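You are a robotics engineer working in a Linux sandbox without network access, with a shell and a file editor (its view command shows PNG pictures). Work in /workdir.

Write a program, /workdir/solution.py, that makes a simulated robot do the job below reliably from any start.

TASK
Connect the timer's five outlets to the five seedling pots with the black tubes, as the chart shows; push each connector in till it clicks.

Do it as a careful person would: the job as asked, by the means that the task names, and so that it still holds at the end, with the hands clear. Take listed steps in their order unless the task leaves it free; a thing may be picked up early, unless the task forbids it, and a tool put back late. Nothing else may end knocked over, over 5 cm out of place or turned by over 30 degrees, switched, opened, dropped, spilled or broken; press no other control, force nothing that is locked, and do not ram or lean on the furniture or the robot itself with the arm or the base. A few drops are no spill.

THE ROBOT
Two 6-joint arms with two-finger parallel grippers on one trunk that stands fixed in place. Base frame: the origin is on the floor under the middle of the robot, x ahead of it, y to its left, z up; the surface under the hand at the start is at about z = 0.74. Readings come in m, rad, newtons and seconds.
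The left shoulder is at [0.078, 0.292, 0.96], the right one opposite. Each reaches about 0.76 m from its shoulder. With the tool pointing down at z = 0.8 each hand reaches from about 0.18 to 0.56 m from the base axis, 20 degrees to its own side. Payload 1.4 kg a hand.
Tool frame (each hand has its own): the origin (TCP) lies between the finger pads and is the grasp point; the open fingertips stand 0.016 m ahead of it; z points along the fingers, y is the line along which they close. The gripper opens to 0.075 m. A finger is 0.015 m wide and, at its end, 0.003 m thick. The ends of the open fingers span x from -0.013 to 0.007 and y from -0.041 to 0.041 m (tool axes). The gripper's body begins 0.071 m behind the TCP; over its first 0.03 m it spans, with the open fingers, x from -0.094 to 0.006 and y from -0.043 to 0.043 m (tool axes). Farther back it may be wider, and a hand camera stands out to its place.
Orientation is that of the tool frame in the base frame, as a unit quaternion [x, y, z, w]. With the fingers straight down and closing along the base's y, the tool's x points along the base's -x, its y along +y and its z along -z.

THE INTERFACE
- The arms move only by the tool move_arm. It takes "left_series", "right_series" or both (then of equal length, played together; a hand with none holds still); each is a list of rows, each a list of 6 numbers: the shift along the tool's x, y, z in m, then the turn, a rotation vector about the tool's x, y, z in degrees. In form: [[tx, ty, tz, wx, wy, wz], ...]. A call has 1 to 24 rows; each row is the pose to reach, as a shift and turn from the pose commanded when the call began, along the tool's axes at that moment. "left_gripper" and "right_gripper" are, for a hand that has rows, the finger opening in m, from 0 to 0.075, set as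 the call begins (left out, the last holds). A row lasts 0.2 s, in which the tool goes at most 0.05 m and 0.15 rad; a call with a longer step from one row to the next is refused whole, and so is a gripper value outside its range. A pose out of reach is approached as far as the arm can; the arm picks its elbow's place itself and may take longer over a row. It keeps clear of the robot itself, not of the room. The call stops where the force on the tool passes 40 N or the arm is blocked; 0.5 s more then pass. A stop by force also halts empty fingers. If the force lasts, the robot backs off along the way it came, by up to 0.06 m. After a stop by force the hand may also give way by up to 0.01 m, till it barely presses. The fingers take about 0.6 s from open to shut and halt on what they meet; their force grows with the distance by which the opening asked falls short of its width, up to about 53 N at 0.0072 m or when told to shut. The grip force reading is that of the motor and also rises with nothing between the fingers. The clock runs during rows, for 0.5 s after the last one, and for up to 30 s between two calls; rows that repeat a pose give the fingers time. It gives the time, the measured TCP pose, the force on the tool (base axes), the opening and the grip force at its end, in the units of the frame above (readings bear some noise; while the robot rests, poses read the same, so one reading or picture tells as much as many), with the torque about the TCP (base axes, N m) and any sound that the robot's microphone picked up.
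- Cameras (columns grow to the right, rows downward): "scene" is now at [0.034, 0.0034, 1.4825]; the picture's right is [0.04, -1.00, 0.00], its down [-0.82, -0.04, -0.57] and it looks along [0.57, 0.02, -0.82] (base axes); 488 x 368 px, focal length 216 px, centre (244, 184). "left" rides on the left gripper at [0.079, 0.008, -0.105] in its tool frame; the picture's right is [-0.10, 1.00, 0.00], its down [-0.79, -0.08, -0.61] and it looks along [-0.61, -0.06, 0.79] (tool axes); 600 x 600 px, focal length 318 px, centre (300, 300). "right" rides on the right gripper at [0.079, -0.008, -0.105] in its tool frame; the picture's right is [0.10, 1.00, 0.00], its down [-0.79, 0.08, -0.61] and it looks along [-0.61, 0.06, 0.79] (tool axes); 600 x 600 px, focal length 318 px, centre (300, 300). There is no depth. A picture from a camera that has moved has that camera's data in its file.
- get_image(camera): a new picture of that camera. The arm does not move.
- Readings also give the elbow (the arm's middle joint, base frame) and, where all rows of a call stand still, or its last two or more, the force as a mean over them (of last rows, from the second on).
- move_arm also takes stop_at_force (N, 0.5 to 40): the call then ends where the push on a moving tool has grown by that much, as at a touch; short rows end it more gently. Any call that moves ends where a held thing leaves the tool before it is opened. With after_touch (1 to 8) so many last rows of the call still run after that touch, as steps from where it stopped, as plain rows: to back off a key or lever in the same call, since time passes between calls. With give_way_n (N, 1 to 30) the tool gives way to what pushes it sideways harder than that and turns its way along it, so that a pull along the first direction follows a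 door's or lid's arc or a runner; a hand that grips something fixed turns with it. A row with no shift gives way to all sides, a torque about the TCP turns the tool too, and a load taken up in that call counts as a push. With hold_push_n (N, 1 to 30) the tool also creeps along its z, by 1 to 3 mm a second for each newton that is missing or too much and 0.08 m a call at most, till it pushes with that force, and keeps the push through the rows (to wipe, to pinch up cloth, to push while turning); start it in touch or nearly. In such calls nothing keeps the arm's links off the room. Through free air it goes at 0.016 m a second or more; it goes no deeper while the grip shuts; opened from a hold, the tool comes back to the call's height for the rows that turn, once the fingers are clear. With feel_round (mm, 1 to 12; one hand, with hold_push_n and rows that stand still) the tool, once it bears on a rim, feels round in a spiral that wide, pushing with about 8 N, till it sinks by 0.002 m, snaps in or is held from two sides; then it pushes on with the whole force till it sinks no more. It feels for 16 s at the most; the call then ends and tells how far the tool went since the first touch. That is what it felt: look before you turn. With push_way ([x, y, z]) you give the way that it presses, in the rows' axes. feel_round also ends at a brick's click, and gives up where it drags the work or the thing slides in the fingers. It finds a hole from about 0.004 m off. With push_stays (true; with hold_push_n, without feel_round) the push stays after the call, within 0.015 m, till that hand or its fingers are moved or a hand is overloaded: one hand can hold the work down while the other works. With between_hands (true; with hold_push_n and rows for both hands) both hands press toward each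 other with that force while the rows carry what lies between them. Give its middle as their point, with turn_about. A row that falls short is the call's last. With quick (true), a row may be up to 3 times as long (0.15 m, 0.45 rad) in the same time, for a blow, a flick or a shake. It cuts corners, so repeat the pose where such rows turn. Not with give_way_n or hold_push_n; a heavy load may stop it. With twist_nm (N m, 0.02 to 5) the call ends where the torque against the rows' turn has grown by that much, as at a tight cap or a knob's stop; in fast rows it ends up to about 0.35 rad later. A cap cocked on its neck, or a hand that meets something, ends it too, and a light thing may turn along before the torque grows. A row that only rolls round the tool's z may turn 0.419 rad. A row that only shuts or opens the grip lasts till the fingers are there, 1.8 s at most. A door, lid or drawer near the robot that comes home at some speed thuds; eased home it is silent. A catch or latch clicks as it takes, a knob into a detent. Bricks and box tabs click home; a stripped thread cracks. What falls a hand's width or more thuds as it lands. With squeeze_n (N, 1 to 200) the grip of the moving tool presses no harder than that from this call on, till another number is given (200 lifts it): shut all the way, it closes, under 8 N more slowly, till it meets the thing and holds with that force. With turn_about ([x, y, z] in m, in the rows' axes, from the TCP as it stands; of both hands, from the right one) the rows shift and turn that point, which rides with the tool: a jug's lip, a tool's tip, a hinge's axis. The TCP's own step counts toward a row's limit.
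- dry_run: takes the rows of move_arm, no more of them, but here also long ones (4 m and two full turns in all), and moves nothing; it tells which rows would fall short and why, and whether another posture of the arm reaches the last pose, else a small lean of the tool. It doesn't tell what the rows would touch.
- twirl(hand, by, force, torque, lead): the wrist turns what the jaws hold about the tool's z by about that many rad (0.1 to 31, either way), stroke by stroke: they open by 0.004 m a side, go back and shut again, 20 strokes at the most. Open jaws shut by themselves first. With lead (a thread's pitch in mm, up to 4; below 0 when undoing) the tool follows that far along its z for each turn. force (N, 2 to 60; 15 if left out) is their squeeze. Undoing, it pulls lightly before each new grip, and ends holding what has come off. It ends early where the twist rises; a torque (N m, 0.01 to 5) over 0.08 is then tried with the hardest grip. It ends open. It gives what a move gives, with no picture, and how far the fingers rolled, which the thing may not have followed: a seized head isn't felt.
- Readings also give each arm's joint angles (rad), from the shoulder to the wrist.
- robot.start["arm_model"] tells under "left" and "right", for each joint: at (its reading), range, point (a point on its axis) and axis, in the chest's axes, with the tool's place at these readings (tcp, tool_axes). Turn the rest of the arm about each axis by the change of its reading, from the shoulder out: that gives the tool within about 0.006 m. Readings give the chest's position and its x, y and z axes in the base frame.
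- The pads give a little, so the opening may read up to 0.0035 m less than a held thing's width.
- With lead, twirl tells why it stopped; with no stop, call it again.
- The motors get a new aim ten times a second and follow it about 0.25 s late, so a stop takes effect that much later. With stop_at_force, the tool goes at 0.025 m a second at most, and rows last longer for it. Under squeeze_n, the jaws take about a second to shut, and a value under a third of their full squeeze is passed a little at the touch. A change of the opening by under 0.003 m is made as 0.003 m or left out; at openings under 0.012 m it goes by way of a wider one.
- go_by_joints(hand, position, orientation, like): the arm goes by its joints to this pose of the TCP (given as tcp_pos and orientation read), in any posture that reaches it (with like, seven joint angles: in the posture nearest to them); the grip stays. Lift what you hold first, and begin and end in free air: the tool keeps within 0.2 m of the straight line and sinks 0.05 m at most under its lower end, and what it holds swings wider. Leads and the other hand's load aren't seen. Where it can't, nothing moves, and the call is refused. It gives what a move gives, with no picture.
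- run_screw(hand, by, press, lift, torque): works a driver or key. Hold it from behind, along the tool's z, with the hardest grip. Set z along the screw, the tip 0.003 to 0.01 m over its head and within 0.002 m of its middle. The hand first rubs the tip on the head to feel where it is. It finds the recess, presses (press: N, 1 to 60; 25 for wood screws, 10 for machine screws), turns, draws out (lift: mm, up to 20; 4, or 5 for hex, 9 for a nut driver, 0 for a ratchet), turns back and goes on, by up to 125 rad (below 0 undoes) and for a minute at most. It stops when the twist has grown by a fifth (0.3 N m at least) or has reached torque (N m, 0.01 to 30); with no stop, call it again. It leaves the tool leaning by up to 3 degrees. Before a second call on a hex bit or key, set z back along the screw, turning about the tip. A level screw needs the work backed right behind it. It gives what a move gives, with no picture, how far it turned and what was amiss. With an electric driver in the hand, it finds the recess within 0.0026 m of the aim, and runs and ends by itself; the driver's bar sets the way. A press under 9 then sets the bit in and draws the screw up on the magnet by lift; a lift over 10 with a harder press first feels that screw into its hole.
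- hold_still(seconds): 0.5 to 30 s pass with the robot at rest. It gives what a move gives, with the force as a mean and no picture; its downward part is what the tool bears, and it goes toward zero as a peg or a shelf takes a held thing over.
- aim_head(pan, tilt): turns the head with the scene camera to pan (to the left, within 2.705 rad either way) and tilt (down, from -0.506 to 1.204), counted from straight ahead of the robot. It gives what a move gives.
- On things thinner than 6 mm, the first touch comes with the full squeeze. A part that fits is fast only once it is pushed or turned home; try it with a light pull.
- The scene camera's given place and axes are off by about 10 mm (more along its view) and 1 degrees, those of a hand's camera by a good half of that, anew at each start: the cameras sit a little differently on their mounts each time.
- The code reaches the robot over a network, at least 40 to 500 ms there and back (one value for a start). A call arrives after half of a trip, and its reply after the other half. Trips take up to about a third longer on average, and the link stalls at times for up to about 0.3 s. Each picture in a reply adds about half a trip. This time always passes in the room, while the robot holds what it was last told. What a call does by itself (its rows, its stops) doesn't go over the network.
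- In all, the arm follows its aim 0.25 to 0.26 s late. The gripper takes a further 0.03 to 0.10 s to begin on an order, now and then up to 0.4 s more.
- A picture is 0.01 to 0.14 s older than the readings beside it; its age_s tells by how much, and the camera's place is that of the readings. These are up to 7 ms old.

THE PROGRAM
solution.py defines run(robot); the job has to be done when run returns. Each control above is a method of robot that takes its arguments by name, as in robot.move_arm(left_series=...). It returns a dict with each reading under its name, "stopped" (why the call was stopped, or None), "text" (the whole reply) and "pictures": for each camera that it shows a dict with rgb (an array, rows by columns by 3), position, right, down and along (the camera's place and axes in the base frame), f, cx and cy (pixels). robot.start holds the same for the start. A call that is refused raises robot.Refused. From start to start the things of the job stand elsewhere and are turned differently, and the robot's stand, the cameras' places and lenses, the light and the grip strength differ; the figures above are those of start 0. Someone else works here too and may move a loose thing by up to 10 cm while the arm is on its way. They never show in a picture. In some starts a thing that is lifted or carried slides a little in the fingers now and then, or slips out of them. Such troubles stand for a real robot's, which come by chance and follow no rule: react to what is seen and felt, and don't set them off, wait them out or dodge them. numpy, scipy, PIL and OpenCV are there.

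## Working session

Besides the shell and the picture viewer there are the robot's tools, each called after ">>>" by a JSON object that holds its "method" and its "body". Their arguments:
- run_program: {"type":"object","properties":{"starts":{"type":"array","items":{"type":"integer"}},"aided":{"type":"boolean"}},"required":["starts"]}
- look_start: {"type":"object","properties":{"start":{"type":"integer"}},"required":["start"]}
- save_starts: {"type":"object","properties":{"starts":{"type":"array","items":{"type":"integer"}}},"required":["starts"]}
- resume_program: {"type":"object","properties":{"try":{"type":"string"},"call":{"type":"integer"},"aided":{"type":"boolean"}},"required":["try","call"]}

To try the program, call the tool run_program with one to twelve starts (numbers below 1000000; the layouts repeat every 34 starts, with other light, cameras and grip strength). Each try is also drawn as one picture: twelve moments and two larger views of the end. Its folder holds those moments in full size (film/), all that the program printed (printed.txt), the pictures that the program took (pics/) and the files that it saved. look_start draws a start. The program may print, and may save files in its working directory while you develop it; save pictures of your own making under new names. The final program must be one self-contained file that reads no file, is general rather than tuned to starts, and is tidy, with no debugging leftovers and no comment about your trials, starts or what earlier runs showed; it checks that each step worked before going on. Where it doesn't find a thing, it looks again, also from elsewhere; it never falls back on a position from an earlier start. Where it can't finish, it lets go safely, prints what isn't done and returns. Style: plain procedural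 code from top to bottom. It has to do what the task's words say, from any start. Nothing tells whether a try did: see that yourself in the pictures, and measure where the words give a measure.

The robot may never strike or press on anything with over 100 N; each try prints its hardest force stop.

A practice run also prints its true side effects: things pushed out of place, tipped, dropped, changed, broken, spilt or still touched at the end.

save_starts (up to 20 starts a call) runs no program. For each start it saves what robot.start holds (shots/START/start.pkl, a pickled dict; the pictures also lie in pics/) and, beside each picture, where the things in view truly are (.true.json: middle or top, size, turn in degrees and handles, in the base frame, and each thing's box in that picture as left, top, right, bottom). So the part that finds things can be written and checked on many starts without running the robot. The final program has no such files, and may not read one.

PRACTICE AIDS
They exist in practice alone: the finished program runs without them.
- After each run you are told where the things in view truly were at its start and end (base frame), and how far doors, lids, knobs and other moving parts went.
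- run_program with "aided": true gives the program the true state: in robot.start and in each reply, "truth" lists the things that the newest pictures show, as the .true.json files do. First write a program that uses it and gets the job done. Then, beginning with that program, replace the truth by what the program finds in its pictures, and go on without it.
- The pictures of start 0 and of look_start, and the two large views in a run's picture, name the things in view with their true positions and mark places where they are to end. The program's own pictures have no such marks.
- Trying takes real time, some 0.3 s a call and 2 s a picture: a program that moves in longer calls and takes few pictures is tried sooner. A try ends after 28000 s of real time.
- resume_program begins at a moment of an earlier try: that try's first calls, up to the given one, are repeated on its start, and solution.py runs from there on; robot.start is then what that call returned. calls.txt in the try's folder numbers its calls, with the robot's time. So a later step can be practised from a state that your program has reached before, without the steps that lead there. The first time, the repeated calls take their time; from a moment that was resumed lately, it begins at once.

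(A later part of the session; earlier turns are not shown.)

```bash
cd /workdir; cat dev/p/30_cal.py dev/p/40_see.py dev/p/60_setup.py
```

```text
# ---------------------------------------------------------------- pictures and calibration

def project(view, points):
    local = (np.asarray(points) - view.position) @ view.axes
    return local[..., :2] / np.maximum(local[..., 2:], 0.01) * view.f + view.centre


def rectify(view, image, origin, down, across, shape):
    """Resample a picture on a plane: row i and column j lie at origin + i * down + j * across."""
    i, j = np.indices(shape)[..., None]
    pixels = project(view, origin + i * down + j * across).astype(np.float32)
    return cv2.remap(image, pixels[..., 0], pixels[..., 1], cv2.INTER_LINEAR)


def new_view(picture):
    return SimpleNamespace(
        rgb=np.asarray(picture['rgb'], np.float32), f=picture['f'], centre=np.array([picture['cx'], picture['cy']]) - 0.5,
        position=np.array(picture['position']), axes=np.c_[picture['right'], picture['down'], picture['along']])


def placed(view, cal):
    """A hand camera's view at the pose that this calibration gives it."""
    c = cal[view.arm.part]
    tcp, tool, _ = calibrated(view.arm, cal, view.q)
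    return SimpleNamespace(**{**vars(view), 'tcp': tcp + tool @ view.fine, 'tool': tool,
                              'position': tcp + tool @ (view.mount + c[MOUNT_SHIFT]),
                              'axes': tool @ turn(c[MOUNT_TURN]) @ view.mount_axes})


def take_picture(job, side):
    reply = job.robot.get_image(camera=side)
    view = new_view(reply['pictures'][side])
    job.calls += 1  #D
    view.truth = reply.get('truth'); view.call = job.calls; view.opening = job.reading[side + '_opening']  #D
    view.arm, view.q = job.arms[side], joints(job, side)
    tcp, tool, _ = kinematics(view.arm, view.q)
    view.mount, view.mount_axes = (view.position - tcp) @ tool, tool.T @ view.axes
    view.fine = (job.reading[side + '_tcp_pos'] - tcp) @ tool
    if LOG: pickle.dump((SimpleNamespace(**{**vars(view), 'rgb': view.rgb.astype(np.uint8)}), job.cal, job.cov, {k: v for k, v in job.reading.items() if k not in ('pictures', 'truth', 'text')}), open('view%04d.pkl' % job.calls, 'wb'))  #D
    return view


def slopes(predict, cal, arm):
    value = predict(cal).ravel()
    jacobian = np.zeros((len(value), len(cal)))
    for k in [*range(4), *range(len(cal))[arm.part]]:
        jacobian[:, k] = (predict(cal + 1e-5 * np.eye(len(cal))[k]).ravel() - value) / 1e-5
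    return value, jacobian


def absorb(job, arm, predict, measured, noise):
    """Iterated Kalman update of the calibration with measured pixels."""
    cal = job.cal
    for _ in range(3):
        value, jacobian = slopes(predict, cal, arm)
        gain = np.linalg.solve(jacobian @ job.cov @ jacobian.T + noise ** 2 * np.eye(len(value)), jacobian @ job.cov).T
        cal = job.cal + gain @ (np.ravel(measured) - value + jacobian @ (cal - job.cal))
    cov = job.cov - gain @ jacobian @ job.cov
    job.cal, job.cov = cal, (cov + cov.T) / 2
    note('   absorbed', len(value) // 2, 'points, rms px', np.sqrt(np.mean((predict(cal).ravel() - np.ravel(measured)) ** 2)).round(2), 'local', mm(cal[arm.part][LOCAL]))  #D


def find_dots(job, view):
    """Pixels of dark dots in a light surround, of the holes' size, on the plane of the board's face."""
    step = 0.0005
    origin = on_board(job, [0, 0.42, 0.16])
    down, across = -UP * step, (on_board(job, -LEFT) - on_board(job, 0 * LEFT)) * step
    face = cv2.GaussianBlur(rectify(view, view.rgb[..., 0] + view.rgb[..., 2], origin, down, across, (640, 1840)), (0, 0), 1.2)
    i, j = np.indices((25, 25)) - 12
    radius = np.hypot(i, j)
    ring = cv2.erode(face, (np.abs(radius - 11) < 0.8).astype(np.uint8))
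    core = cv2.filter2D(face, -1, (radius < 4) / np.sum(radius < 4))
    contrast = (ring - core) / (ring + core + 20)
    dots = []
    for row, column in np.argwhere((contrast > 0.07) & (contrast == cv2.dilate(contrast, np.ones((15, 15))))):
        spot = np.array([column, row], float)
        for _ in range(4):
            patch = cv2.getRectSubPix(face, (25, 25), tuple(spot))
            weight = np.clip(0.8 * ring[row, column] + 0.2 * core[row, column] - patch, 0, None) * (radius < 10.5) + 1e-9
            spot += np.array([np.sum(weight * j), np.sum(weight * i)]) / weight.sum()
        dots.append(project(view, origin + spot[1] * down + spot[0] * across))
    return np.array(dots).reshape(-1, 2)


def match_dots(expected, spread, dots, candidates):
    """The likeliest pairing of holes with dots: each single pair is tried and extended greedily."""
    def likelihoods(mean, cov, pairs):
        scores = np.full((len(HOLES), len(dots)), -np.inf)
        for h in set(candidates) - set(pairs):
            block = cov[2 * h:2 * h + 2, 2 * h:2 * h + 2]
            miss = dots - mean[2 * h:2 * h + 2]
            distance = np.sum(miss @ np.linalg.inv(block) * miss, axis=1)
            scores[h] = np.where(distance < 20, 8 - 0.5 * distance - 0.5 * np.log(np.linalg.det(block)), -np.inf)
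        scores[:, list(pairs.values())] = -np.inf
        return scores

    best, best_total = {}, 3.0
    for h, d in np.argwhere(np.isfinite(likelihoods(expected, spread, {}))):
        mean, cov, pairs, total = expected, spread, {}, 0.0
        scores = likelihoods(mean, cov, pairs)
        while not pairs or scores[h, d] > 0:
            total, pairs[h], rows = total + scores[h, d], d, slice(2 * h, 2 * h + 2)
            gain = cov[:, rows] @ np.linalg.inv(cov[rows, rows])
            mean, cov = mean + gain @ (dots[d] - mean[rows]), cov - gain @ cov[rows]
            scores = likelihoods(mean, cov, pairs)
            h, d = np.unravel_index(scores.argmax(), scores.shape)
        if total > best_total:
            best, best_total = pairs, total
    return best


def register(job, view, least=1):
    """Refine the calibration on the free holes that a picture shows. Returns the placed view, with their pixels."""
    local = np.arange(len(job.cal))[view.arm.part][LOCAL]
    job.cal, job.cov = job.cal.copy(), job.cov.copy()
    job.cal[local], job.cov[local], job.cov[:, local] = 0, 0, 0
    job.cov[local, local] = ARM_SPREAD[LOCAL] ** 2 * (9 if abs(view.q[1:4].sum() - WRIST_HANGS) < 0.12 else 1)

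    def predict(cal):
        return project(placed(view, cal), on_board(job, HOLES, cal[:4]))

    expected, jacobian = slopes(predict, job.cal, view.arm)
    candidates = [h for h in range(len(HOLES)) if h not in job.plugged and np.abs(expected[2 * h:2 * h + 2] - 300).max() < 380]
    dots = find_dots(job, placed(view, job.cal))
    pairs = match_dots(expected, jacobian @ job.cov @ jacobian.T + np.eye(len(expected)), dots, candidates)
    note('   holes', view.arm.side, 'call', view.call, sorted(map(int, pairs)), 'of', len(dots), 'dots')  #D
    pairs = pairs if len(pairs) >= least else {}
    if pairs:
        absorb(job, view.arm, lambda cal: predict(cal)[list(pairs)], dots[list(pairs.values())], 0.4)
    view = placed(view, job.cal)
    view.holes = {h: dots[d] for h, d in pairs.items()}
    return view


def find_fingertips(views):
    """Pixels of the two open fingertips: the gripper is what stays dark in all of a hand's pictures."""
    light = np.max([cv2.GaussianBlur(view.rgb.max(2), (0, 0), 0.6) for view in views], axis=0)
    level = 0.5 * (np.median(light[480:580, 240:360]) + np.percentile(light[160:300, 130:470], 30))
    dark = cv2.resize(light, None, fx=4, fy=4, interpolation=cv2.INTER_CUBIC) < level
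    labels = cv2.connectedComponents(cv2.morphologyEx(dark.astype(np.uint8), cv2.MORPH_OPEN, np.ones((7, 7))))[1]
    gripper = labels == np.bincount(labels[1900:2300, 960:1440].ravel())[1:].argmax() + 1
    tips = []
    for columns in (slice(0, 1200), slice(1200, 2400)):
        rows, across = np.nonzero(gripper[:, columns])
        end = rows < rows.min() + 10
        tips.append([(across[end].mean() + columns.start + 0.5) / 4 - 0.5, rows.min() / 4 - 0.5])
    return np.array(tips)


def calibrate_mount(job, views):
    tips = FINGERTIP + np.outer([-0.5, 0.5], LEFT) * (job.reading[views[0].arm.side + '_opening'] + 0.0032)

    def predict(cal):
        view = placed(views[-1], cal)
        return project(view, view.tcp + tips @ view.tool.T)

    found = find_fingertips(views)
    note('   tips', found.ravel(), predict(job.cal).ravel())  #D
    if np.abs(found - predict(job.cal)).max() > 110 or abs(np.diff(found - predict(job.cal), axis=0)[0, 1]) > 8:
        return False
    absorb(job, views[0].arm, predict, found, 0.5)
    return True


def find_board(job):
    """The rough place of outlet 3, from the green timer in the head camera's picture."""
    for pan, tilt in ((0.0, 0.95), (0.4, 0.85), (-0.4, 0.85), (0.0, 0.7)):
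        job.reading = job.robot.aim_head(pan=pan, tilt=tilt)
        view = new_view(job.robot.get_image(camera='scene')['pictures']['scene'])
        job.calls += 2  #D
        origin, step = np.array([0.85, 0.6, TABLE_Z + 0.06]), 0.004
        top = rectify(view, view.rgb, origin, -FORWARD * step, -LEFT * step, (160, 300))
        green = np.clip(((top[..., 1] - top[..., [0, 2]].max(2)) / (top.sum(2) + 30) - 0.04) / 0.05, 0, 1)
        score = cv2.blur(green, (48, 22)) - 1.3 * (cv2.blur(green, (72, 36)) - 0.407 * cv2.blur(green, (48, 22)))
        row, column = np.unravel_index(score.argmax(), score.shape)
        note('board score', score.max(), origin[0] - row * step - 0.02, origin[1] - column * step)  #D
        if score.max() > 0.4:
            return np.array([origin[0] - row * step - 0.02, origin[1] - column * step, TABLE_Z + OUTLET_HEIGHT, 0.0])
    raise GiveUp('the timer was not found')


# ---------------------------------------------------------------- seeing connectors

def classify(view):
    """Adds for each pixel how orange it is, how lit for its surround, and its weight: a dark one may be a tube in front."""
    red, green, blue = np.moveaxis(view.rgb / view.arm.gray, 2, 0).astype(np.float32)
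    orange = np.minimum((red - blue) / 1.24, (red - green) / 0.75)
    total = blue + 0.64 * orange
    surround = cv2.medianBlur(np.clip(100 * total, 50, 130).astype(np.uint8), 101) / np.float32(100)
    view.orange = np.clip((orange / np.maximum(total, 0.55) - 0.2) / 0.4, 0, 1)
    view.lit = np.clip((total / surround - 0.38) / 0.3, 0, 1)
    view.weight, view.bare = np.maximum(np.maximum(view.lit, view.orange), 0.4), view.lit * (1 - view.orange)
    return view


def connector_axes(yaw):
    return turn(UP * np.radians(yaw))


def silhouette(view, centre, axes, pixels):
    """Signed distance of pixels from a connector's outline."""
    angles = np.radians(np.arange(0, 360, 60))
    distance = np.inf
    for rings in (BODY, NIPPLE):
        points = np.array([[station, radius * np.cos(a), radius * np.sin(a)] for station, radius in rings for a in angles])
        corners = project(view, centre + points @ axes.T)
        corners = corners[cv2.convexHull(corners.astype(np.float32), returnPoints=False)[:, 0]]
        normals = (np.roll(corners, -1, 0) - corners)[:, ::-1] * [1, -1]
        normals /= np.linalg.norm(normals, axis=1)[:, None] + 1e-9
        distance = np.minimum(distance, (pixels @ normals.T - np.sum(normals * corners, axis=1)).max(1))
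    return distance


def fit_connector(view, centre, yaw):
    """Fit the outline of a connector that lies on the table to the picture, from a first guess."""
    middle = project(view, centre)
    scale = view.f / max(np.linalg.norm(centre - view.position), 0.08)
    low, high = np.clip([middle - 0.05 * scale, middle + 0.05 * scale], 0, 599).astype(int)
    pixels = np.mgrid[low[0]:high[0] + 1, low[1]:high[1] + 1].reshape(2, -1).T
    pixels = pixels[silhouette(view, centre, connector_axes(yaw), pixels) < 0.007 * scale + 2]
    orange, weight = view.orange[pixels[:, 1], pixels[:, 0]], view.weight[pixels[:, 1], pixels[:, 0]]

    def pose(p):
        return centre + [0.01 * p[0], 0.01 * p[1], 0], connector_axes(yaw + 23 * p[2])

    def misfit(p):
        covered = 0.5 - 0.5 * np.tanh(silhouette(view, *pose(p), pixels) / 1.1)
        return np.r_[(covered - orange) * weight * (1 - 0.3 * orange), p]

    best = least_squares(misfit, np.full(3, 1e-3), method='lm', xtol=1e-3, ftol=1e-3, max_nfev=80).x
    centre, axes = pose(best)
    distance = silhouette(view, centre, axes, pixels)
    inside, border = distance < 0, (distance > 0.7) & (distance < 0.7 + 0.003 * scale)
    return SimpleNamespace(
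        centre=centre, axes=axes, yaw=wrap(yaw + 23 * best[2]), pixels=pixels[distance < 1.5], distance=view.f / scale, side=view.arm.side,
        score=np.sum(weight * (2 * orange - 1) * inside) / max(inside.sum(), 150e-6 * scale ** 2),
        spill=np.sum((weight * orange)[border]) / max(border.sum(), 1))


def find_root(view, centre, axes):
    """Where the black tube leaves a held connector's tail, as (y, z) from where it is expected, and how clearly."""
    step, corner = 0.0002, np.array([-0.023, 0.008, 0.013])
    tint = view.rgb @ ([1, 0, -1] / view.arm.gray).astype(np.float32)
    tail = rectify(view, tint, centre + axes @ corner, -step * axes[:, 2], -step * axes[:, 1], (131, 81))
    i, j = np.indices((61, 61)) - 30
    radius = step * np.hypot(i, j)
    arch, core = (i < 0.3 * np.abs(j)) & (np.abs(radius - 0.004) < 0.0008), radius < 0.0026
    outer, inner = (cv2.filter2D(tail, -1, mask / mask.sum())[15:-15, 20:-20] for mask in (arch, core))
    score = (outer - inner) / (np.abs(outer) + np.abs(inner) + 0.1)
    row, column = np.unravel_index(score.argmax(), score.shape)
    return corner[1:] - step * np.array([column + 20, row + 15]), score.max()


def sample(view, image, connector, stations, offsets):
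    """The mean of a picture over a grid of places along and beside a connector."""
    points = np.array([[s, o, -0.002] for s in stations for o in offsets])
    pixels = np.clip(project(view, connector.centre + points @ connector.axes.T).round(), 0, 599).astype(int)
    return image[pixels[:, 1], pixels[:, 0]].mean()


def seated(job, view, hole):
    """The share of orange where a connector in this hole would be seen."""
    spot = SimpleNamespace(centre=on_board(job, HOLES[hole] + [-0.013, 0, 0.002]), axes=turn(UP * job.cal[3]))
    return max(sample(view, view.orange, spot, np.linspace(-0.008, 0.008, 5) + along, np.linspace(-0.003, 0.003, 3) + aside)
               for along in (-0.005, 0, 0.005) for aside in (-0.005, 0, 0.005))


def orange_bars(view, origin, shape, least, step=0.0015):
    """Places and directions of connector-sized orange bars on the table, the clearest first."""
    top = rectify(view, view.weight * (2 * view.orange - 1), origin, -FORWARD * step, -LEFT * step, shape)
    grid = -step * (np.moveaxis(np.indices((31, 31)), 0, 2) - 15)
    scores = []
    for yaw in range(0, 180, 15):
        along, across = np.abs(grid @ heading(yaw)[:2]), np.abs(grid @ heading(yaw + 90)[:2])
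        body, flanks = (along < 0.014) & (across < 0.0055), (along < 0.014) & (np.abs(across - 0.0115) < 0.0025)
        scores.append(cv2.filter2D(top, -1, body / body.sum() - 0.3 * flanks / flanks.sum()))
    best = np.max(scores, axis=0)
    peaks = sorted(np.argwhere((best > least) & (best == cv2.dilate(best, np.ones((9, 9))))), key=lambda peak: -best[tuple(peak)])
    return [(origin - step * np.array([i, j, 0]), 15 * np.argmax([s[i, j] for s in scores])) for i, j in peaks]


def find_connectors(job, view, near=None):
    """The connectors that lie free in front of the board, or only those near an earlier sighting."""
    classify(view)
    origin, shape, least = (job.cal[:2] + [0.15, 0.62], (340, 860), 0.35) if near is None else (near.centre[:2] + 0.075, (100, 100), 0.2)
    for h in job.plugged:
        ends = project(view, on_board(job, HOLES[h] + [[0.004, 0, 0], [-0.03, 0, 0]])).round().astype(int)
        width = 0.02 * view.f / np.linalg.norm(on_board(job, HOLES[h]) - view.position)
        cv2.line(view.weight, tuple(map(int, ends[0])), tuple(map(int, ends[1])), 0, int(width) + 2)
    found = []
    for _ in range(2):
        for centre, yaw in orange_bars(view, np.r_[origin, LYING_Z], shape, least):
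            x, y, _ = from_board(job, centre + np.outer([0, 0.06], (view.position - centre) / (view.position - centre)[2])).T
            column, row = np.clip(project(view, centre).round(), 0, 599).astype(int)
            if np.any((x > -0.002) & (np.abs(y + 0.045) < 0.355)) or view.weight[row, column] == 0:
                continue
            fits = [fit_connector(view, centre + shift * heading(way), way) for way in (yaw, yaw + 180) for shift in (-0.002, 0.008)]
            fit = max(fits, key=lambda f: f.score - f.spill - 0.2 * sample(view, view.lit, f, [-0.022, -0.025, -0.028], [0])
                      - (0.0008 * abs(wrap(f.yaw - near.yaw)) if near else 0))
            if fit.score > least and fit.spill < 0.5:
                beside = [sample(view, view.lit, fit, np.linspace(-0.014, 0.004, 7), [offset]) for offset in (-0.016, -0.012, 0, 0.012, 0.016)]
                fit.clutter = 2 * fit.spill + 1 - (min(beside) + np.mean(beside)) / 2
                view.weight[fit.pixels[:, 1], fit.pixels[:, 0]] = 0
                found.append(fit)
    return found


def merge(sightings):
    """One entry for each connector, from the nearer and clearer view."""
    merged = []
    for new in sorted(sightings, key=lambda c: c.distance / c.score):
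        if all(old.side == new.side or np.linalg.norm((old.centre - new.centre)[:2]) > 0.025 for old in merged):
            merged.append(new)
    return merged


# ---------------------------------------------------------------- getting to know the place

def look_from(job, side, place, yaw, tilt, least=3):
    """Take a picture with the hand at a place given as (x, y from outlet 3, height over the floor)."""
    position = np.r_[on_board(job, [place[0], place[1], 0])[:2], place[2]]
    move(job, {side: transit(job, side, position, tool_axes(yaw, tilt), 0.0)}, WIDE, rest=1)
    return register(job, take_picture(job, side), least)


def calibrate_hand(job, side):
    """Look at the board from several sides, and begin afresh from other places if the views don't agree. Returns the views."""
    out, prior = OUTWARD[side], (job.cal, job.cov)
    for shift in (0.0, -0.03, 0.02):
        (job.cal, job.cov), views = prior, []
        for x, y, z, yaw, tilt in ((-0.16, 0.13, 0.92, 0, 25), (-0.12, 0.0, 0.87, -10, 36), (-0.12, 0.14, 0.87, 35, 30),
                                   (-0.11, 0.25, 0.86, -15, 36), (-0.08, 0.08, 1.04, -10, 55)):
            least = 3 if any(view.holes for view in views) else 5
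            views.append(look_from(job, side, (x + shift, (y + shift) * out, z - shift), yaw * out, tilt, least))
        if sum(len(view.holes) >= 4 for view in views) >= 3 and calibrate_mount(job, views):
            return views
    raise GiveUp('the %s camera could not be calibrated on the board' % side)


def overhead(job, side, look):
    """The way to one of the places from which a hand looks down on its half of the table."""
    x, y, z = ((-0.23, 0.24, 1.02), (-0.26, 0.38, 1.0), (-0.19, 0.15, 1.05), (-0.28, 0.26, 1.07))[look % 4]
    position = on_board(job, [x, y * OUTWARD[side], 0])
    return transit(job, side, np.array([max(position[0], 0.23), position[1], z]), tool_axes(0, 12), 0.92)


def new_job(robot):
    return SimpleNamespace(
        robot=robot, reading=robot.start, heard='', arms={side: new_arm(robot.start, side) for side in SIDES},
        calls=0,  #D
        cal=np.zeros(4 + 2 * len(ARM_SPREAD)), cov=np.diag(np.r_[BOARD_SPREAD, ARM_SPREAD, ARM_SPREAD] ** 2),
        lines=[], plugged=set(), above={}, free=[], holds={}, loose=None, tried=[])
```

```bash
cd /workdir; cat dev/ed.py dev/sm.py dev/vw.py dev/build.py; cat tmp/lay.py; ls runs | tail -30
```

```text
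import re
def sub(path, old, new, count=1):
    path='/workdir/dev/p/'+path; s=open(path).read(); assert old in s, (path, old[:60]); open(path,'w').write(s.replace(old,new,count))
def cut(path, name, new):
    path='/workdir/dev/p/'+path; s=open(path).read(); m=re.search(r'^def %s\(.*?(?=^\S)'%name, s+'#', re.S|re.M); assert m,name
    open(path,'w').write(s[:m.start()]+(new.strip('\n')+'\n\n\n' if new else '')+s[m.end():])
import sys,re,glob
def summary(d,full=False):
    out=[];line=''
    for l in open(d+'/log.txt'):
        l=re.sub(r'np\.float\d+|array|namespace','',l.rstrip()); s=re.sub(r'\s+',' ',l.strip())
        if l.startswith('LINES'): out.append(s)
        elif l.startswith('SURVEY'):
            if line: out.append(line)
            m=re.match(r'SURVEY (\d+) t ([\d.]+) plugged (set\(\)|\{.*?\}) (.*)',s)
            n=len(re.findall(r'\d+',m[3])); line='t%d f%s p%d%s'%(float(m[2]),m[1],n,'!' if int(m[1])+n!=10 else '')
            if full: out.append('      '+m[4].replace("'",'').replace(' 0 y',' y').replace(' -0 y',' y'))
        elif l.startswith('PICK'):
            m=re.match(r'PICK (\(.*?\)) (\w+) (\S+) (\S+) (\S+) call (\d+)',s)
            line+=' #%s %s%s'%(m[6],m[2][0].upper(),re.sub(r' -?0 y',' y',m[1]))+('' if (m[3],m[4],m[5])==('0','36.0','0') else '[%s %d %s]'%(m[3],float(m[4]),m[5]))
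        elif s.startswith('hover'): line+=' h' if 'None' not in s else ' NOHOVER'
        elif s.startswith('grip'): line+=' g%.1f'%(1000*float(s.split()[1]))
        elif s.startswith('held'):
            w=s.split(); a,y,z,sc=float(w[2]),float(w[4]),float(w[6]),float(w[8]); ok=sc>0.45 and abs(y)<1.9 and -4.1<z<4.5 and abs(a)<6
            line+='' if ok else ' UNFIT(%s %s %s %s)'%(a,y,z,sc)
        elif l.startswith('LAND'): line+=' land'+re.sub(r' -?0 y.*?\)',')',s.split(None,2)[2]).replace(' True','')
        elif l.startswith('INSERT'): line+=' IN%s'%s.split()[2]
        elif s.startswith('touch'): line+=' s'
        elif s.startswith('stroke'): line+='.'
        elif s.startswith('push'): line+='P'+('!' if 'snap' in s else '')
        elif s.startswith('TETHER'): line+=' T%d'%float(s.split()[1])
        elif s.startswith('lay down'): line+=' lay'+re.sub(r' -?0 y',' y',s[12:]).replace(' c0.00','')
        elif s.startswith('pull'): line+=' pull'+s.split()[1]
        elif l.startswith('CHART'): pass
        elif s.startswith('LOST'): line+=' LOST'
        elif s.startswith('ASTRAY'): line+=' ASTRAY'
        elif s.startswith('mate') and full: line+=' '+s.replace("'",'').replace(' 0 y',' y').replace(' -0 y',' y')
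        elif s.startswith('call'):
            t=s.split('[',1)[1]
            if 'snap' in t and t.count("', '")==0: continue
            k=[w for w in ('pop','thud','body','out of reach','force','left the tool','blocked','slid') if w in t]
            line+=' <%s:%s>'%(s.split()[1],','.join(k) or t[:60])
        elif not l.startswith('   ') and not l.startswith('board'): line+=' | '+s[:150]
        elif re.match(r'[A-Z]{4}',s): line+=' '+s[:100]
    return [re.sub(r" -?1 y", " y", x).replace(" y75 c0.00","").replace(" y-75 c0.00","") for x in out+[line]]
if __name__=='__main__':
    full='-f' in sys.argv
    for a in sys.argv[1:]:
        for d in sorted(glob.glob('/workdir/runs/%s'%(a if '_' in a else a+'_*'))):
            print('==',d.split('/')[-1]); print('\n'.join(summary(d,full)))
import sys; sys.path.insert(0,'/workdir/dev')
from draw import *
import glob
def top(run,calls,scale=0.0012):
    """Mosaic of both overhead views rectified on the table."""
    out=None
    for c in calls:
        v,cal,cov,rd=pickle.load(open('/workdir/runs/%s/view%04d.pkl'%(run,c),'rb')); v.rgb=v.rgb.astype(np.float32); v=S.placed(v,cal)
        n=(int(0.42/scale),int(1.2/scale))
        im=S.rectify(v,v.rgb,np.r_[cal[0]+0.08,cal[1]+0.56,0.75],-S.FORWARD*scale,-S.LEFT*scale,n)
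        if out is None: out=im
        else: out[:,int(0.6/scale):]=im[:,int(0.6/scale):]
    out=np.clip(out*1.2,0,255).astype(np.uint8); cv2.putText(out,'%s %d'%(run,calls[0]),(5,15),0,0.5,(255,255,0)); return out
def item(run,a):
    have=sorted(int(f[-8:-4]) for f in glob.glob('/workdir/runs/%s/view*.pkl'%run))
    if a[0]=='s':   # survey just before this call
        c=max(c for c in have if c<=int(a[1:]) and c-1 in have); return top(run,[c-1,c],0.0016)
    c=max(c for c in have if c<=int(a)); v=pickle.load(open('/workdir/runs/%s/view%04d.pkl'%(run,c),'rb'))[0]
    im=np.ascontiguousarray(v.rgb[::-1,::-1][150:]); cv2.putText(im,str(c),(5,15),0,0.5,(255,255,0)); return im
if __name__=='__main__':
    ims=[]
    for a in sys.argv[1:]:
        if '_' in a: run=a
        else: ims.append(item(run,a))
    sheet(ims,2)
import sys,glob,re
def source(final=False,extra=None):
    parts=sorted(glob.glob('/workdir/dev/p/[0-9]*.py'))
    s=''.join(open(p).read() for p in parts)
    if final: s=''.join(l for l in s.splitlines(True) if not l.rstrip().endswith('#D'))
    if extra: s+='\n\n'+open(extra).read()
    return s
def load():
    import types
    m=types.ModuleType('sol'); exec(compile(source(),'sol','exec'),m.__dict__); return m
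if __name__=='__main__':
    a=sys.argv[1:]
    s=source('final' in a,next((x for x in a if x.endswith('.py')),None)); compile(s,'solution.py','exec')
    open('/workdir/solution.py','w').write(s); print(len(s.splitlines()),'lines')
import json,glob,numpy as np
def layout(s):
    f=sorted(glob.glob('/workdir/shots/%d/pics/*scene*.true.json'%s))[0]
    t=json.load(open(f)); L=t if isinstance(t,list) else t.get('things',t)
    tubes=[];board=None
    for o in L:
        if o['name']=='drip tube': tubes.append(dict(top=o['top_z'],ends=[],c=o['centre']))
        elif o['name']=='tube connector': tubes[-1]['ends'].append(np.array(o['centre']))
    return tubes,L
if __name__=='__main__':
  for s in range(34):
    T,L=layout(s); cr=[]
    for i in range(len(T)):
        for j in range(i):
            if len(T[i]['ends'])<2 or len(T[j]['ends'])<2: continue
            def x(t,y):
                a,b=t['ends']; return a[0]+(b[0]-a[0])*(y-a[1])/(b[1]-a[1])
            lo=max(min(e[1] for e in T[k]['ends']) for k in (i,j)); hi=min(max(e[1] for e in T[k]['ends']) for k in (i,j))
            d=[x(T[i],y)-x(T[j],y) for y in (lo,hi)]
            if d[0]*d[1]<0 : cr.append('%d/%d(%d,%d)'%(j,i,d[0]*1000,d[1]*1000))
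    print(s,len(T),[int(t['top']*1000-740) for t in T],[int(1000*np.linalg.norm(t['ends'][0]-t['ends'][1])) if len(t['ends'])==2 else -1 for t in T],cr)
019_start2
020_start0
020_start1
020_start16
020_start2
020_start3
020_start5
021_start0
021_start2
021_start5
022_start2
023_start0
023_start12
023_start2
023_start23
023_start31
023_start5
024_start1
024_start10
024_start12
024_start16
024_start19
024_start31
025_start1
025_start19
025_start22
025_start27
025_start33
025_start7
026_start22
```

```bash
cd /workdir; python3 dev/sm.py 025_start19 025_start7 024_start19 025_start33 -f | cut -c1-420; ls runs/025_start7 runs/025_start7/film | head -40
```

```text
== 025_start19
LINES [(3, 6, 'left'), (1, 5, 'left'), (0, 7, 'right'), (2, 8, 'right'), (4, 9, 'right')] [ 0.45 -0.0108 0.7752 -0.0054]
      [(-213 -228 y-91 c0.04), (-141 315 y84 c0.08), (-172 -365 y-95 c0.07), (-119 260 y61 c0.08), (-126 139 y87 c0.09), (-69 206 y103 c0.10), (-96 120 y93 c0.11), (-55 -299 y-88 c0.79), (-26 -382 y-81 c0.06)]
t44 f9 p0! #28 L(-141 315 y84 c0.08) h g12.6 land3 (-110 344) 383.8 <39:thud> IN3 s...P!
      [(-172 -365 y-94 c0.07), (-126 139 y87 c0.09), (-85 279 y37 c0.05), (-69 206 y102 c0.11), (-55 -298 y-88 c0.80), (-95 120 y93 c0.09), (-26 -382 y-81 c0.06)]
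t102 f7 p1! mate (-111 344) [(-0.005, (-85 279 y37 c0.05)), (0.152, (-69 206 y102 c0.11)), (0.206, (-126 139 y87 c0.09))] #58 L(-85 279 y37 c0.05) h g12.6 T502 IN6 s...P!
      [(-152 140 y85 c0.46), (-172 -366 y-94 c0.06), (-95 120 y93 c0.15), (-68 206 y104 c0.12), (-55 -298 y-88 c0.79), (-26 -382 y-81 c0.06)]
t153 f6 p2! #86 L(-95 120 y93 c0.15)[-30 36 0] h g12.2 land1 (-140 416) 456.2 IN1 s...P!
      [(-153 140 y86 c0.54), (-172 -365 y-94 c0.07), (-140 413 y69 c0.06), (-68 207 y102 c0.11), (-61 -298 y-88 c0.06)]
t210 f5 p3! mate (-140 416) [(-0.085, (-140 413 y69 c0.06)), (0.227, (-68 207 y102 c0.11)), (0.278, (-153 140 y86 c0.54))] #115 L(-140 413 y69 c0.06) h g12.6 T500 IN5 s....P!
      [(-152 140 y85 c0.81), (-172 -365 y-94 c0.08), (-61 -298 y-89 c0.08), (-65 206 y103 c0.06)]
t262 f4 p4! #144 R(-61 -298 y-89 c0.08) h g12.6 land0 (-125 -308) -347.6 IN0 s.. s.. lay(-109 182 y88)
      [(-154 140 y87 c0.92), (-172 -366 y-94 c0.08), (-108 181 y91 c0.15), (-114 -322 y-79 c0.07)]
t342 f4 p4! #188 R(-114 -322 y-79 c0.07) h g12.6 land0 (-155 -308) -327.6 IN0 s..P!
      [(-156 140 y84 c0.83), (-172 -365 y-94 c0.08), (-144 -294 y-69 c0.24)]
t400 f3 p5! mate (-155 -308) [(-0.07, (-144 -294 y-69 c0.24)), (0.066, (-172 -365 y-94 c0.08)), (0.503, (-156 140 y84 c0.83))] #219 R(-144 -294 y-69 c0.24) h g12.6 T500 IN7 s............ s............ s......P!
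      [(-158 140 y76 c0.68), (-171 -360 y-83 c0.04)]
t543 f2 p6! #288 R(-171 -360 y-83 c0.04) h g12.6 land2 (-125 -380) -380.0 IN2 s..P!
      [(-95 -328 y-43 c0.03)]
t599 f1 p7! mate (-125 -380) [(-0.017, (-95 -328 y-43 c0.03))] #319 R(-95 -328 y-43 c0.03) h g12.6 T497 IN8 s...P!
      []
t649 f0 p8!
      []
t653 f0 p8!
      []
t657 f0 p8!
      []
t660 f0 p8!
      []
t663 f0 p8!
== 025_start7
LINES [(3, 6, 'left'), (1, 5, 'left'), (0, 7, 'right'), (2, 8, 'right'), (4, 9, 'right')] [ 0.4863 -0.0114 0.775 -0.0086]
      [(-222 207 y98 c0.02), (-172 -298 y-81 c0.04), (-280 97 y117 c1.40), (-108 282 y94 c0.16), (-123 148 y91 c0.35), (-123 -386 y-77 c0.05), (-59 -212 y-66 c0.53), (-80 -356 y-84 c0.04), (-64 137 y92 c0.05), (-40 -368 y-89 c0.06)]
t42 f10 p0 #28 L(-64 137 y92 c0.05)[-15 36 0] h g12.5 land3 (-125 344) 383.8 IN3 s.. s....P!
      [(-222 207 y98 c0.02), (-172 -298 y-81 c0.05), (-279 96 y116 c1.37), (-108 282 y94 c0.15), (-123 148 y91 c0.24), (-120 339 y63 c0.06), (-123 -386 y-77 c0.06), (-80 -356 y-84 c0.08), (-60 -212 y-66 c0.07)]
t120 f9 p1 mate (-127 345) [(-0.077, (-120 339 y63 c0.06)), (0.071, (-108 282 y94 c0.15)), (0.174, (-222 207 y98 c0.02))] #72 L(-120 339 y63 c0.06) h g12.5 T503 IN6 s.........P!
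      [(-221 207 y96 c0.02), (-172 -298 y-81 c0.04), (-279 96 y116 c1.29), (-108 282 y94 c0.16), (-123 -386 y-77 c0.04), (-80 -356 y-84 c0.08), (-60 -212 y-66 c0.08), (-127 148 y93 c0.25)]
t185 f8 p2 #106 L(-221 207 y96 c0.02)[-30 36 0] h g12.5 land1 (-140 416) 456.2 <117:thud> IN1 s..P!P!
      [(-108 282 y95 c0.16), (-60 -212 y-66 c0.08), (-80 -356 y-84 c0.04), (-80 340 y41 c0.06), (-127 148 y92 c0.25)]
t240 f5 p3! mate (-140 416) [(0.021, (-80 340 y41 c0.06)), (0.143, (-108 282 y95 c0.16)), (0.273, (-127 148 y92 c0.25))] #135 L(-80 340 y41 c0.06) h g12.5 T498 IN5 s....P!
      [(-107 281 y95 c0.14), (-80 -356 y-84 c0.09), (-60 -212 y-66 c0.08), (-126 148 y93 c0.06)]
t291 f4 p4! #164 R(-60 -212 y-66 c0.08) h g12.5 land0 (-125 -308) -347.6 IN0 s............ s...... s....P s.... lay(-78 179 y84)
      [(-109 190 y98 c0.92), (-120 -311 y-87 c0.15), (-125 147 y94 c0.23), (-81 -357 y-84 c0.12)]
t445 f4 p4! #241 R(-81 -357 y-84 c0.12) h g12.5 land0 (-155 -308) -347.6 IN0 s............ s.. s....PPP s.. lay(-68 113 y78)
      [(-161 -309 y-53 c0.03), (-116 193 y91 c0.66), (-125 -311 y-87 c0.09), (-56 109 y69 c0.15)]
t589 f4 p4! #313 L(-56 109 y69 c0.15) h g12.5 UNFIT(0.7 0.4 7.4 0.63) lay(-114 290 y94)
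      [(-150 -212 y-93 c0.08), (-118 194 y93 c0.46), (-125 -311 y-88 c0.07), (-112 289 y94 c0.16)]
t615 f4 p4! #329 R(-150 -212 y-93 c0.08)[15 36 0] h g12.5 UNFIT(0.0 -2.2 1.4 0.64) lay(-91 -247 y-84)
      [(-161 249 y97 c0.12), (-117 194 y93 c0.58), (-125 -311 y-88 c0.09), (-82 -247 y-69 c0.09)]
t638 f4 p4! #345 R(-82 -247 y-69 c0.09) h g12.5 land0 (-155 -308) -347.6 IN0 s..P!
      [(-143 -315 y-72 c0.41), (-117 193 y92 c0.63), (-125 -311 y-89 c0.33)]
t694 f3 p5! mate (-155 -308) [(-0.06, (-143 -315 y-72 c0.41)), (0.032, (-125 -311 y-89 c0.33)), (0.566, (-117 193 y92 c0.63))] #376 R(-143 -315 y-72 c0.41) h g12.5 UNFIT(-0.4 4.0 -5.0 0.69) lay(-88 -305 y-84)
      [(-117 193 y93 c0.61), (-116 -310 y-87 c0.17), (-85 -307 y-75 c0.12)]
t717 f3 p5! mate (-88 -305 y-84 c0.00) [(-0.082, (-85 -307 y-75 c0.12)), (0.004, (-116 -310 y-87 c0.17)), (0.568, (-117 193 y93 c0.61))] #392 R(-85 -307 y-75 c0.12) h g12.5 T501 IN7 s.......... s....P!
      [(-133 197 y74 c0.17), (-124 -284 y-64 c0.06)]
t805 f2 p6! #440 R(-124 -284 y-64 c0.06) h g12.5 land2 (-125 -380) -380.0 IN2 s..P!
      [(-161 -315 y-48 c0.03)]
t857 f1 p7! mate (-125 -380) [(-0.006, (-161 -315 y-48 c0.03))] #469 R(-161 -315 y-48 c0.03) h g12.5 T499 IN8 s............ s.....P!
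      []
t955 f0 p8!
      []
t958 f0 p8!
      []
t962 f0 p8!
      []
t965 f0 p8!
      []
t968 f0 p8!
== 024_start19
LINES [(3, np.int64(6), 'left'), (1, np.int64(5), 'left'), (0, np.int64(7), 'right'), (2, np.int64(8), 'right'), (4, np.int64(9), 'right')] [ 0.4501 -0.0112 0.7753 -0.0059]
      [(-213 -228 y-91 c0.05), (-141 315 y84 c0.03), (-172 -365 y-95 c0.08), (-119 260 y62 c0.08), (-126 139 y87 c0.09), (-96 120 y93 c0.10), (-69 205 y103 c0.11), (-55 -299 y-88 c0.68), (-26 -382 y-82 c0.10)]
t44 f9 p0! #28 L(-96 120 y93 c0.10)[-30 36 0] h g11.3 land3 (-110 344) 383.8 IN3 s...P!
      [(-213 -228 y-91 c0.03), (-172 -365 y-94 c0.06), (-141 315 y84 c0.13), (-126 139 y87 c0.11), (-61 -298 y-89 c0.05), (-67 209 y96 c0.11), (-88 349 y80 c0.13), (-120 260 y-118 c0.05)]
t102 f8 p1! mate (-110 344) [(-0.065, (-88 349 y80 c0.13)), (0.042, (-141 315 y84 c0.13)), (0.062, (-120 260 y-118 c0.05))] #58 L(-88 349 y80 c0.13) h g10.9 T504 IN6 s..P!
      [(-213 -228 y-91 c0.03), (-172 -365 y-95 c0.07), (-141 315 y84 c0.12), (-119 260 y61 c0.09), (-131 139 y80 c0.09), (-67 209 y96 c0.10), (-61 -297 y-89 c0.06)]
t150 f7 p3 #85 L(-119 260 y61 c0.09) h g12.6 land1 (-140 416) 456.2 <96:thud> IN1 s....P!
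      [(-172 -365 y-94 c0.06), (-131 139 y79 c0.09), (-124 365 y47 c0.03), (-67 208 y96 c0.11), (-62 -298 y-89 c0.06)]
t209 f5 p4! mate (-140 416) [(-0.026, (-124 365 y47 c0.03)), (0.228, (-67 208 y96 c0.11)), (0.278, (-131 139 y79 c0.09))] #115 L(-124 365 y47 c0.03) h g12.6 T502 IN5 s...P!
      [(-189 133 y113 c0.07), (-172 -365 y-94 c0.07), (-65 208 y100 c0.07), (-61 -297 y-90 c0.05)]
t259 f4 p6 #143 R(-61 -297 y-90 c0.05) h g12.6 land0 (-125 -308) -347.6 IN0 s..P!
      [(-189 134 y113 c0.09), (-172 -365 y-94 c0.05), (-107 -318 y-72 c0.08)]
t319 f3 p7 mate (-125 -308) [(-0.067, (-107 -318 y-72 c0.08)), (0.082, (-172 -365 y-94 c0.05)), (0.513, (-189 134 y113 c0.09))] #174 R(-107 -318 y-72 c0.08) h g12.6 T499 IN7 s..P!
      [(-189 134 y113 c0.08), (-172 -365 y-95 c0.06)]
t367 f2 p9! #203 R(-172 -365 y-95 c0.06) h g12.6 land2 (-125 -380) -380.0 IN2 s....P!
      [(-102 -322 y-43 c0.02)]
t441 f1 p10! mate (-126 -380) [(0.005, (-102 -322 y-43 c0.02))] #234 R(-102 -322 y-43 c0.02)[-15 36 0] h g12.6 T497 IN8 s....P!
      []
t494 f0 p12!
      []
t498 f0 p12!
      []
t502 f0 p12!
      []
t505 f0 p12!
      []
t508 f0 p12!
== 025_start33
LINES [(0, 7, 'left'), (2, 8, 'left'), (4, 9, 'left'), (3, 6, 'left'), (1, 5, 'left')] [0.5466 0.1434 0.7751 0.008 ]
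      [(-211 155 y91 c0.03), (-154 215 y97 c0.06), (-209 -352 y-88 c0.04), (-126 -289 y-98 c0.57), (-121 123 y94 c0.07), (-100 -381 y-85 c0.18), (-56 282 y73 c0.07), (-57 187 y88 c0.04), (-56 -319 y-88 c0.12)]
t43 f9 p0! #28 L(-56 282 y73 c0.07) h g12.5 land0 (-155 -308) -347.6 <39:blocked> lay(-112 221 y86) ASTRAY
      [(-209 -352 y-88 c0.05), (-211 155 y91 c0.03), (-154 215 y95 c0.06), (-125 -289 y-98 c0.61), (-120 123 y95 c0.05), (-100 -381 y-84 c0.20), (-56 -319 y-88 c0.12), (-56 187 y88 c0.06), (-77 246 y42 c0.10)]
t82 f9 p0! #48 L(-77 246 y42 c0.10) h g12.3 land0 (-155 -308) -347.6 IN0 s.. s.. s.. s.. lay(-99 180 y84)
      [(-211 155 y91 c0.03), (-209 -352 y-88 c0.05), (-154 216 y95 c0.05), (-125 -289 y-98 c0.64), (-148 -325 y-90 c0.11), (-120 124 y95 c0.63), (-92 176 y82 c0.04), (-100 -381 y-84 c0.13), (-56 -319 y-89 c0.11), (-56 187 y89 c0.05)]
t190 f10 p0 #106 L(-211 155 y91 c0.03) h g12.5 land0 (-155 -308) -347.6 IN0 s.....P!
      [(-154 216 y96 c0.07), (-148 -325 y-92 c0.50), (-124 -291 y-98 c1.39), (-119 124 y95 c0.50), (-92 176 y81 c0.06), (-100 -381 y-84 c0.15), (-56 188 y89 c0.04), (-56 -319 y-89 c0.10), (-133 -316 y-65 c0.19)]
t264 f9 p1 mate (-155 -308) [(-0.056, (-133 -316 y-65 c0.19)), (0.023, (-148 -325 y-92 c0.50)), (0.038, (-124 -291 y-98 c1.39))] #139 R(-133 -316 y-65 c0.19) h g0.0
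      [(-162 -325 y-99 c0.59), (-154 216 y96 c0.06), (-95 -287 y-85 c0.31), (-146 -319 y-77 c0.22), (-119 124 y95 c0.52), (-91 176 y80 c0.12), (-97 -380 y-98 c0.13), (-56 188 y89 c0.05), (-56 -319 y-88 c0.11)]
t284 f9 p1 mate (-155 -308) [(-0.025, (-162 -325 y-99 c0.59)), (-0.023, (-95 -287 y-85 c0.31)), (-0.02, (-146 -319 y-77 c0.22))] #152 R(-162 -325 y-99 c0.59)[30 36 0] h g22.5 lay(-200 -301 y-100)
      [(-192 -301 y-70 c0.66), (-154 216 y96 c0.05), (-205 -305 y-77 c0.06), (-95 -288 y-85 c0.43), (-119 124 y95 c0.11), (-85 170 y79 c0.10), (-97 -380 y-97 c0.11), (-56 188 y89 c0.04), (-56 -319 y-88 c0.11)]
t312 f9 p1 mate (-201 -301 y-100 c0.00) [(-0.075, (-205 -305 y-77 c0.06)), (-0.069, (-192 -301 y-70 c0.66)), (0.022, (-95 -288 y-85 c0.43))] #167 R(-205 -305 y-77 c0.06)[15 36 0] h g0.0
      [(-196 -310 y-78 c0.11), (-173 -299 y-68 c0.10), (-154 216 y96 c0.06), (-96 -288 y-86 c0.38), (-119 124 y95 c0.34), (-83 169 y75 c0.08), (-97 -380 y-97 c0.10), (-56 188 y89 c0.07), (-56 -319 y-89 c0.11)]
t332 f9 p1 mate (-200 -301 y-100 c0.00) [(-0.072, (-196 -310 y-78 c0.11)), (-0.049, (-173 -299 y-68 c0.10)), (0.022, (-96 -288 y-86 c0.38))] #180 R(-196 -310 y-78 c0.11)[0 36 -10] h g12.0 T526 lay(-129 -379 y-94)
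      [(-154 216 y96 c0.07), (-157 -330 y-81 c0.09), (-96 -288 y-85 c0.35), (-120 124 y93 c0.07), (-128 -380 y-79 c0.13), (-97 -381 y-97 c0.11), (-56 -319 y-89 c0.11), (-56 188 y89 c0.06), (-91 83 y47 c0.08)]
t361 f9 p1 | UNPLUG left 0 call 198 g12.5 <207:pop> pull10 land0 (-125 -308) -267.6 IN0 s....P!
      [(-154 216 y96 c0.06), (-119 -224 y-45 c0.36), (-96 -288 y-86 c0.43), (-127 123 y90 c0.06), (-126 -380 y-69 c0.09), (-97 -381 y-97 c0.12), (-56 185 y93 c0.05), (-56 -321 y-89 c0.13), (-111 79 y51 c0.54)]
t429 f9 p1 mate (-125 -308) [(0.006, (-119 -224 y-45 c0.36)), (0.039, (-96 -288 y-86 c0.43)), (0.057, (-126 -380 y-69 c0.09))] #230 R(-119 -224 y-45 c0.36) h g12.5 T500 IN7 s........P!
      [(-154 217 y96 c0.08), (-98 -286 y-80 c0.47), (-127 123 y90 c0.06), (-126 -380 y-68 c0.07), (-97 -381 y-96 c0.11), (-111 78 y52 c0.49), (-56 185 y92 c0.06), (-56 -321 y-88 c0.11)]
t491 f8 p2 #263 L(-56 185 y92 c0.06) h g12.5 land2 (-155 -380) -380.0 IN2 s............ s.....P!
      [(-154 217 y96 c0.06), (-98 -286 y-80 c0.54), (-142 -380 y-60 c0.54), (-127 123 y90 c0.06), (-125 -379 y-66 c0.09), (-97 -381 y-97 c0.13), (-111 78 y53 c0.47)]
t611 f7 p3 mate (-155 -380) [(-0.039, (-142 -380 y-60 c0.54)), (0.027, (-125 -379 y-66 c0.09)), (0.066, (-97 -381 y-97 c0.13))] #319 R(-142 -380 y-60 c0.54) h g6.7
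      [(-154 217 y96 c0.07), (-98 -286 y-80 c0.49), (-109 -374 y-59 c0.39), (-127 123 y90 c0.07), (-137 -378 y-63 c0.05), (-86 -381 y-88 c0.18), (-111 77 y51 c0.52)]
t631 f7 p3 mate (-154 -380) [(-0.01, (-109 -374 y-59 c0.39)), (0.0, (-137 -378 y-63 c0.05)), (0.033, (-86 -381 y-88 c0.18))] #332 R(-109 -374 y-59 c0.39) h g12.5 T527 lay(-109 -491 y-92)
      [(-154 217 y96 c0.05), (-98 -286 y-80 c0.48), (-128 122 y89 c0.06), (-139 -378 y-64 c0.06), (-185 11 y105 c0.24), (-86 -381 y-88 c0.15), (-114 -487 y-91 c0.09)]
t661 f7 p3 mate (-154 -380) [(-0.009, (-139 -378 y-64 c0.06)), (0.034, (-86 -381 y-88 c0.15)), (0.1, (-114 -487 y-91 c0.09))] #350 R(-139 -378 y-64 c0.06)[-15 36 0] h g12.5 T496 IN8 s.....P!
      [(-154 217 y96 c0.06), (-98 -286 y-79 c0.48), (-128 122 y89 c0.06), (-180 12 y89 c0.43), (-86 -381 y-88 c0.15), (-112 -485 y-83 c0.08)]
t715 f6 p4 #380 L(-128 122 y89 c0.06) h g12.5 UNFIT(0.7 -0.2 -4.4 0.7) lay(-91 138 y86)
      [(-154 217 y96 c0.05), (-98 -286 y-79 c0.41), (-92 138 y87 c0.04), (-86 -369 y-86 c0.19), (-180 11 y88 c0.47), (-112 -485 y-82 c0.17)]
t739 f6 p4 #396 L(-92 138 y87 c0.04) h g12.5 land4 (-155 -452) -392.4 IN4 s........P!
      [(-154 219 y96 c0.06), (-141 -374 y-33 c0.37), (-98 -283 y-75 c0.20), (-180 12 y89 c0.47), (-112 -485 y-83 c0.17)]
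t821 f5 p5 mate (-155 -453) [(0.047, (-141 -374 y-33 c0.37)), (0.055, (-112 -485 y-83 c0.17)), (0.162, (-98 -283 y-75 c0.20))] #434 R(-141 -374 y-33 c0.37)[15 36 0] h g12.5 T498 IN9 s....P!
      [(-154 219 y96 c0.06), (-99 -283 y-75 c0.14), (-181 12 y92 c0.34), (-110 -485 y-83 c0.09)]
t872 f4 p6 #463 L(-154 219 y96 c0.06) h g12.5 land3 (-125 344) 383.8 IN3 s....P!
      [(-99 283 y42 c0.04), (-109 -486 y-82 c0.18), (-180 13 y96 c0.51)]
t945 f3 p7 mate (-125 344) [(-0.011, (-99 283 y42 c0.04)), (0.334, (-180 13 y96 c0.51)), (0.889, (-109 -486 y-82 c0.18))] #494 L(-99 283 y42 c0.04) h g12.5 T498 IN6 s..P!
      [(-189 11 y97 c0.40), (-110 -486 y-82 c0.14)]
t991 f2 p8 #521 L(-189 11 y97 c0.40)[-30 36 0] h g10.7 land1 (-140 416) 456.2 IN1 s.....P!
      [(-131 422 y71 c0.05)]
t1054 f1 p9 mate (-140 416) [(-0.078, (-131 422 y71 c0.05))] #552 L(-131 422 y71 c0.05) h g12.5 T497 IN5 s............P!
      []
t1126 f0 p10
runs/025_start7:
calls.txt
film
film.png
log.txt
pics
printed.txt
solution.py
view0005.pkl
view0007.pkl
view0009.pkl
view0011.pkl
view0013.pkl
view0016.pkl
view0018.pkl
view0020.pkl
view0022.pkl
view0024.pkl
view0027.pkl
view0028.pkl
view0030.pkl
view0038.pkl
view0045.pkl
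view0047.pkl
view0056.pkl
view0058.pkl
view0071.pkl
view0072.pkl
view0074.pkl
view0082.pkl
view0087.pkl
view0105.pkl
view0106.pkl
view0108.pkl
view0116.pkl
view0122.pkl
view0134.pkl
view0135.pkl
view0137.pkl
view0145.pkl
```

```bash
cd /workdir; python3 dev/vw.py 025_start7 s28 s106 s135 025_start19 s28 s58 025_start33 s28
```

```text
(no output)
```

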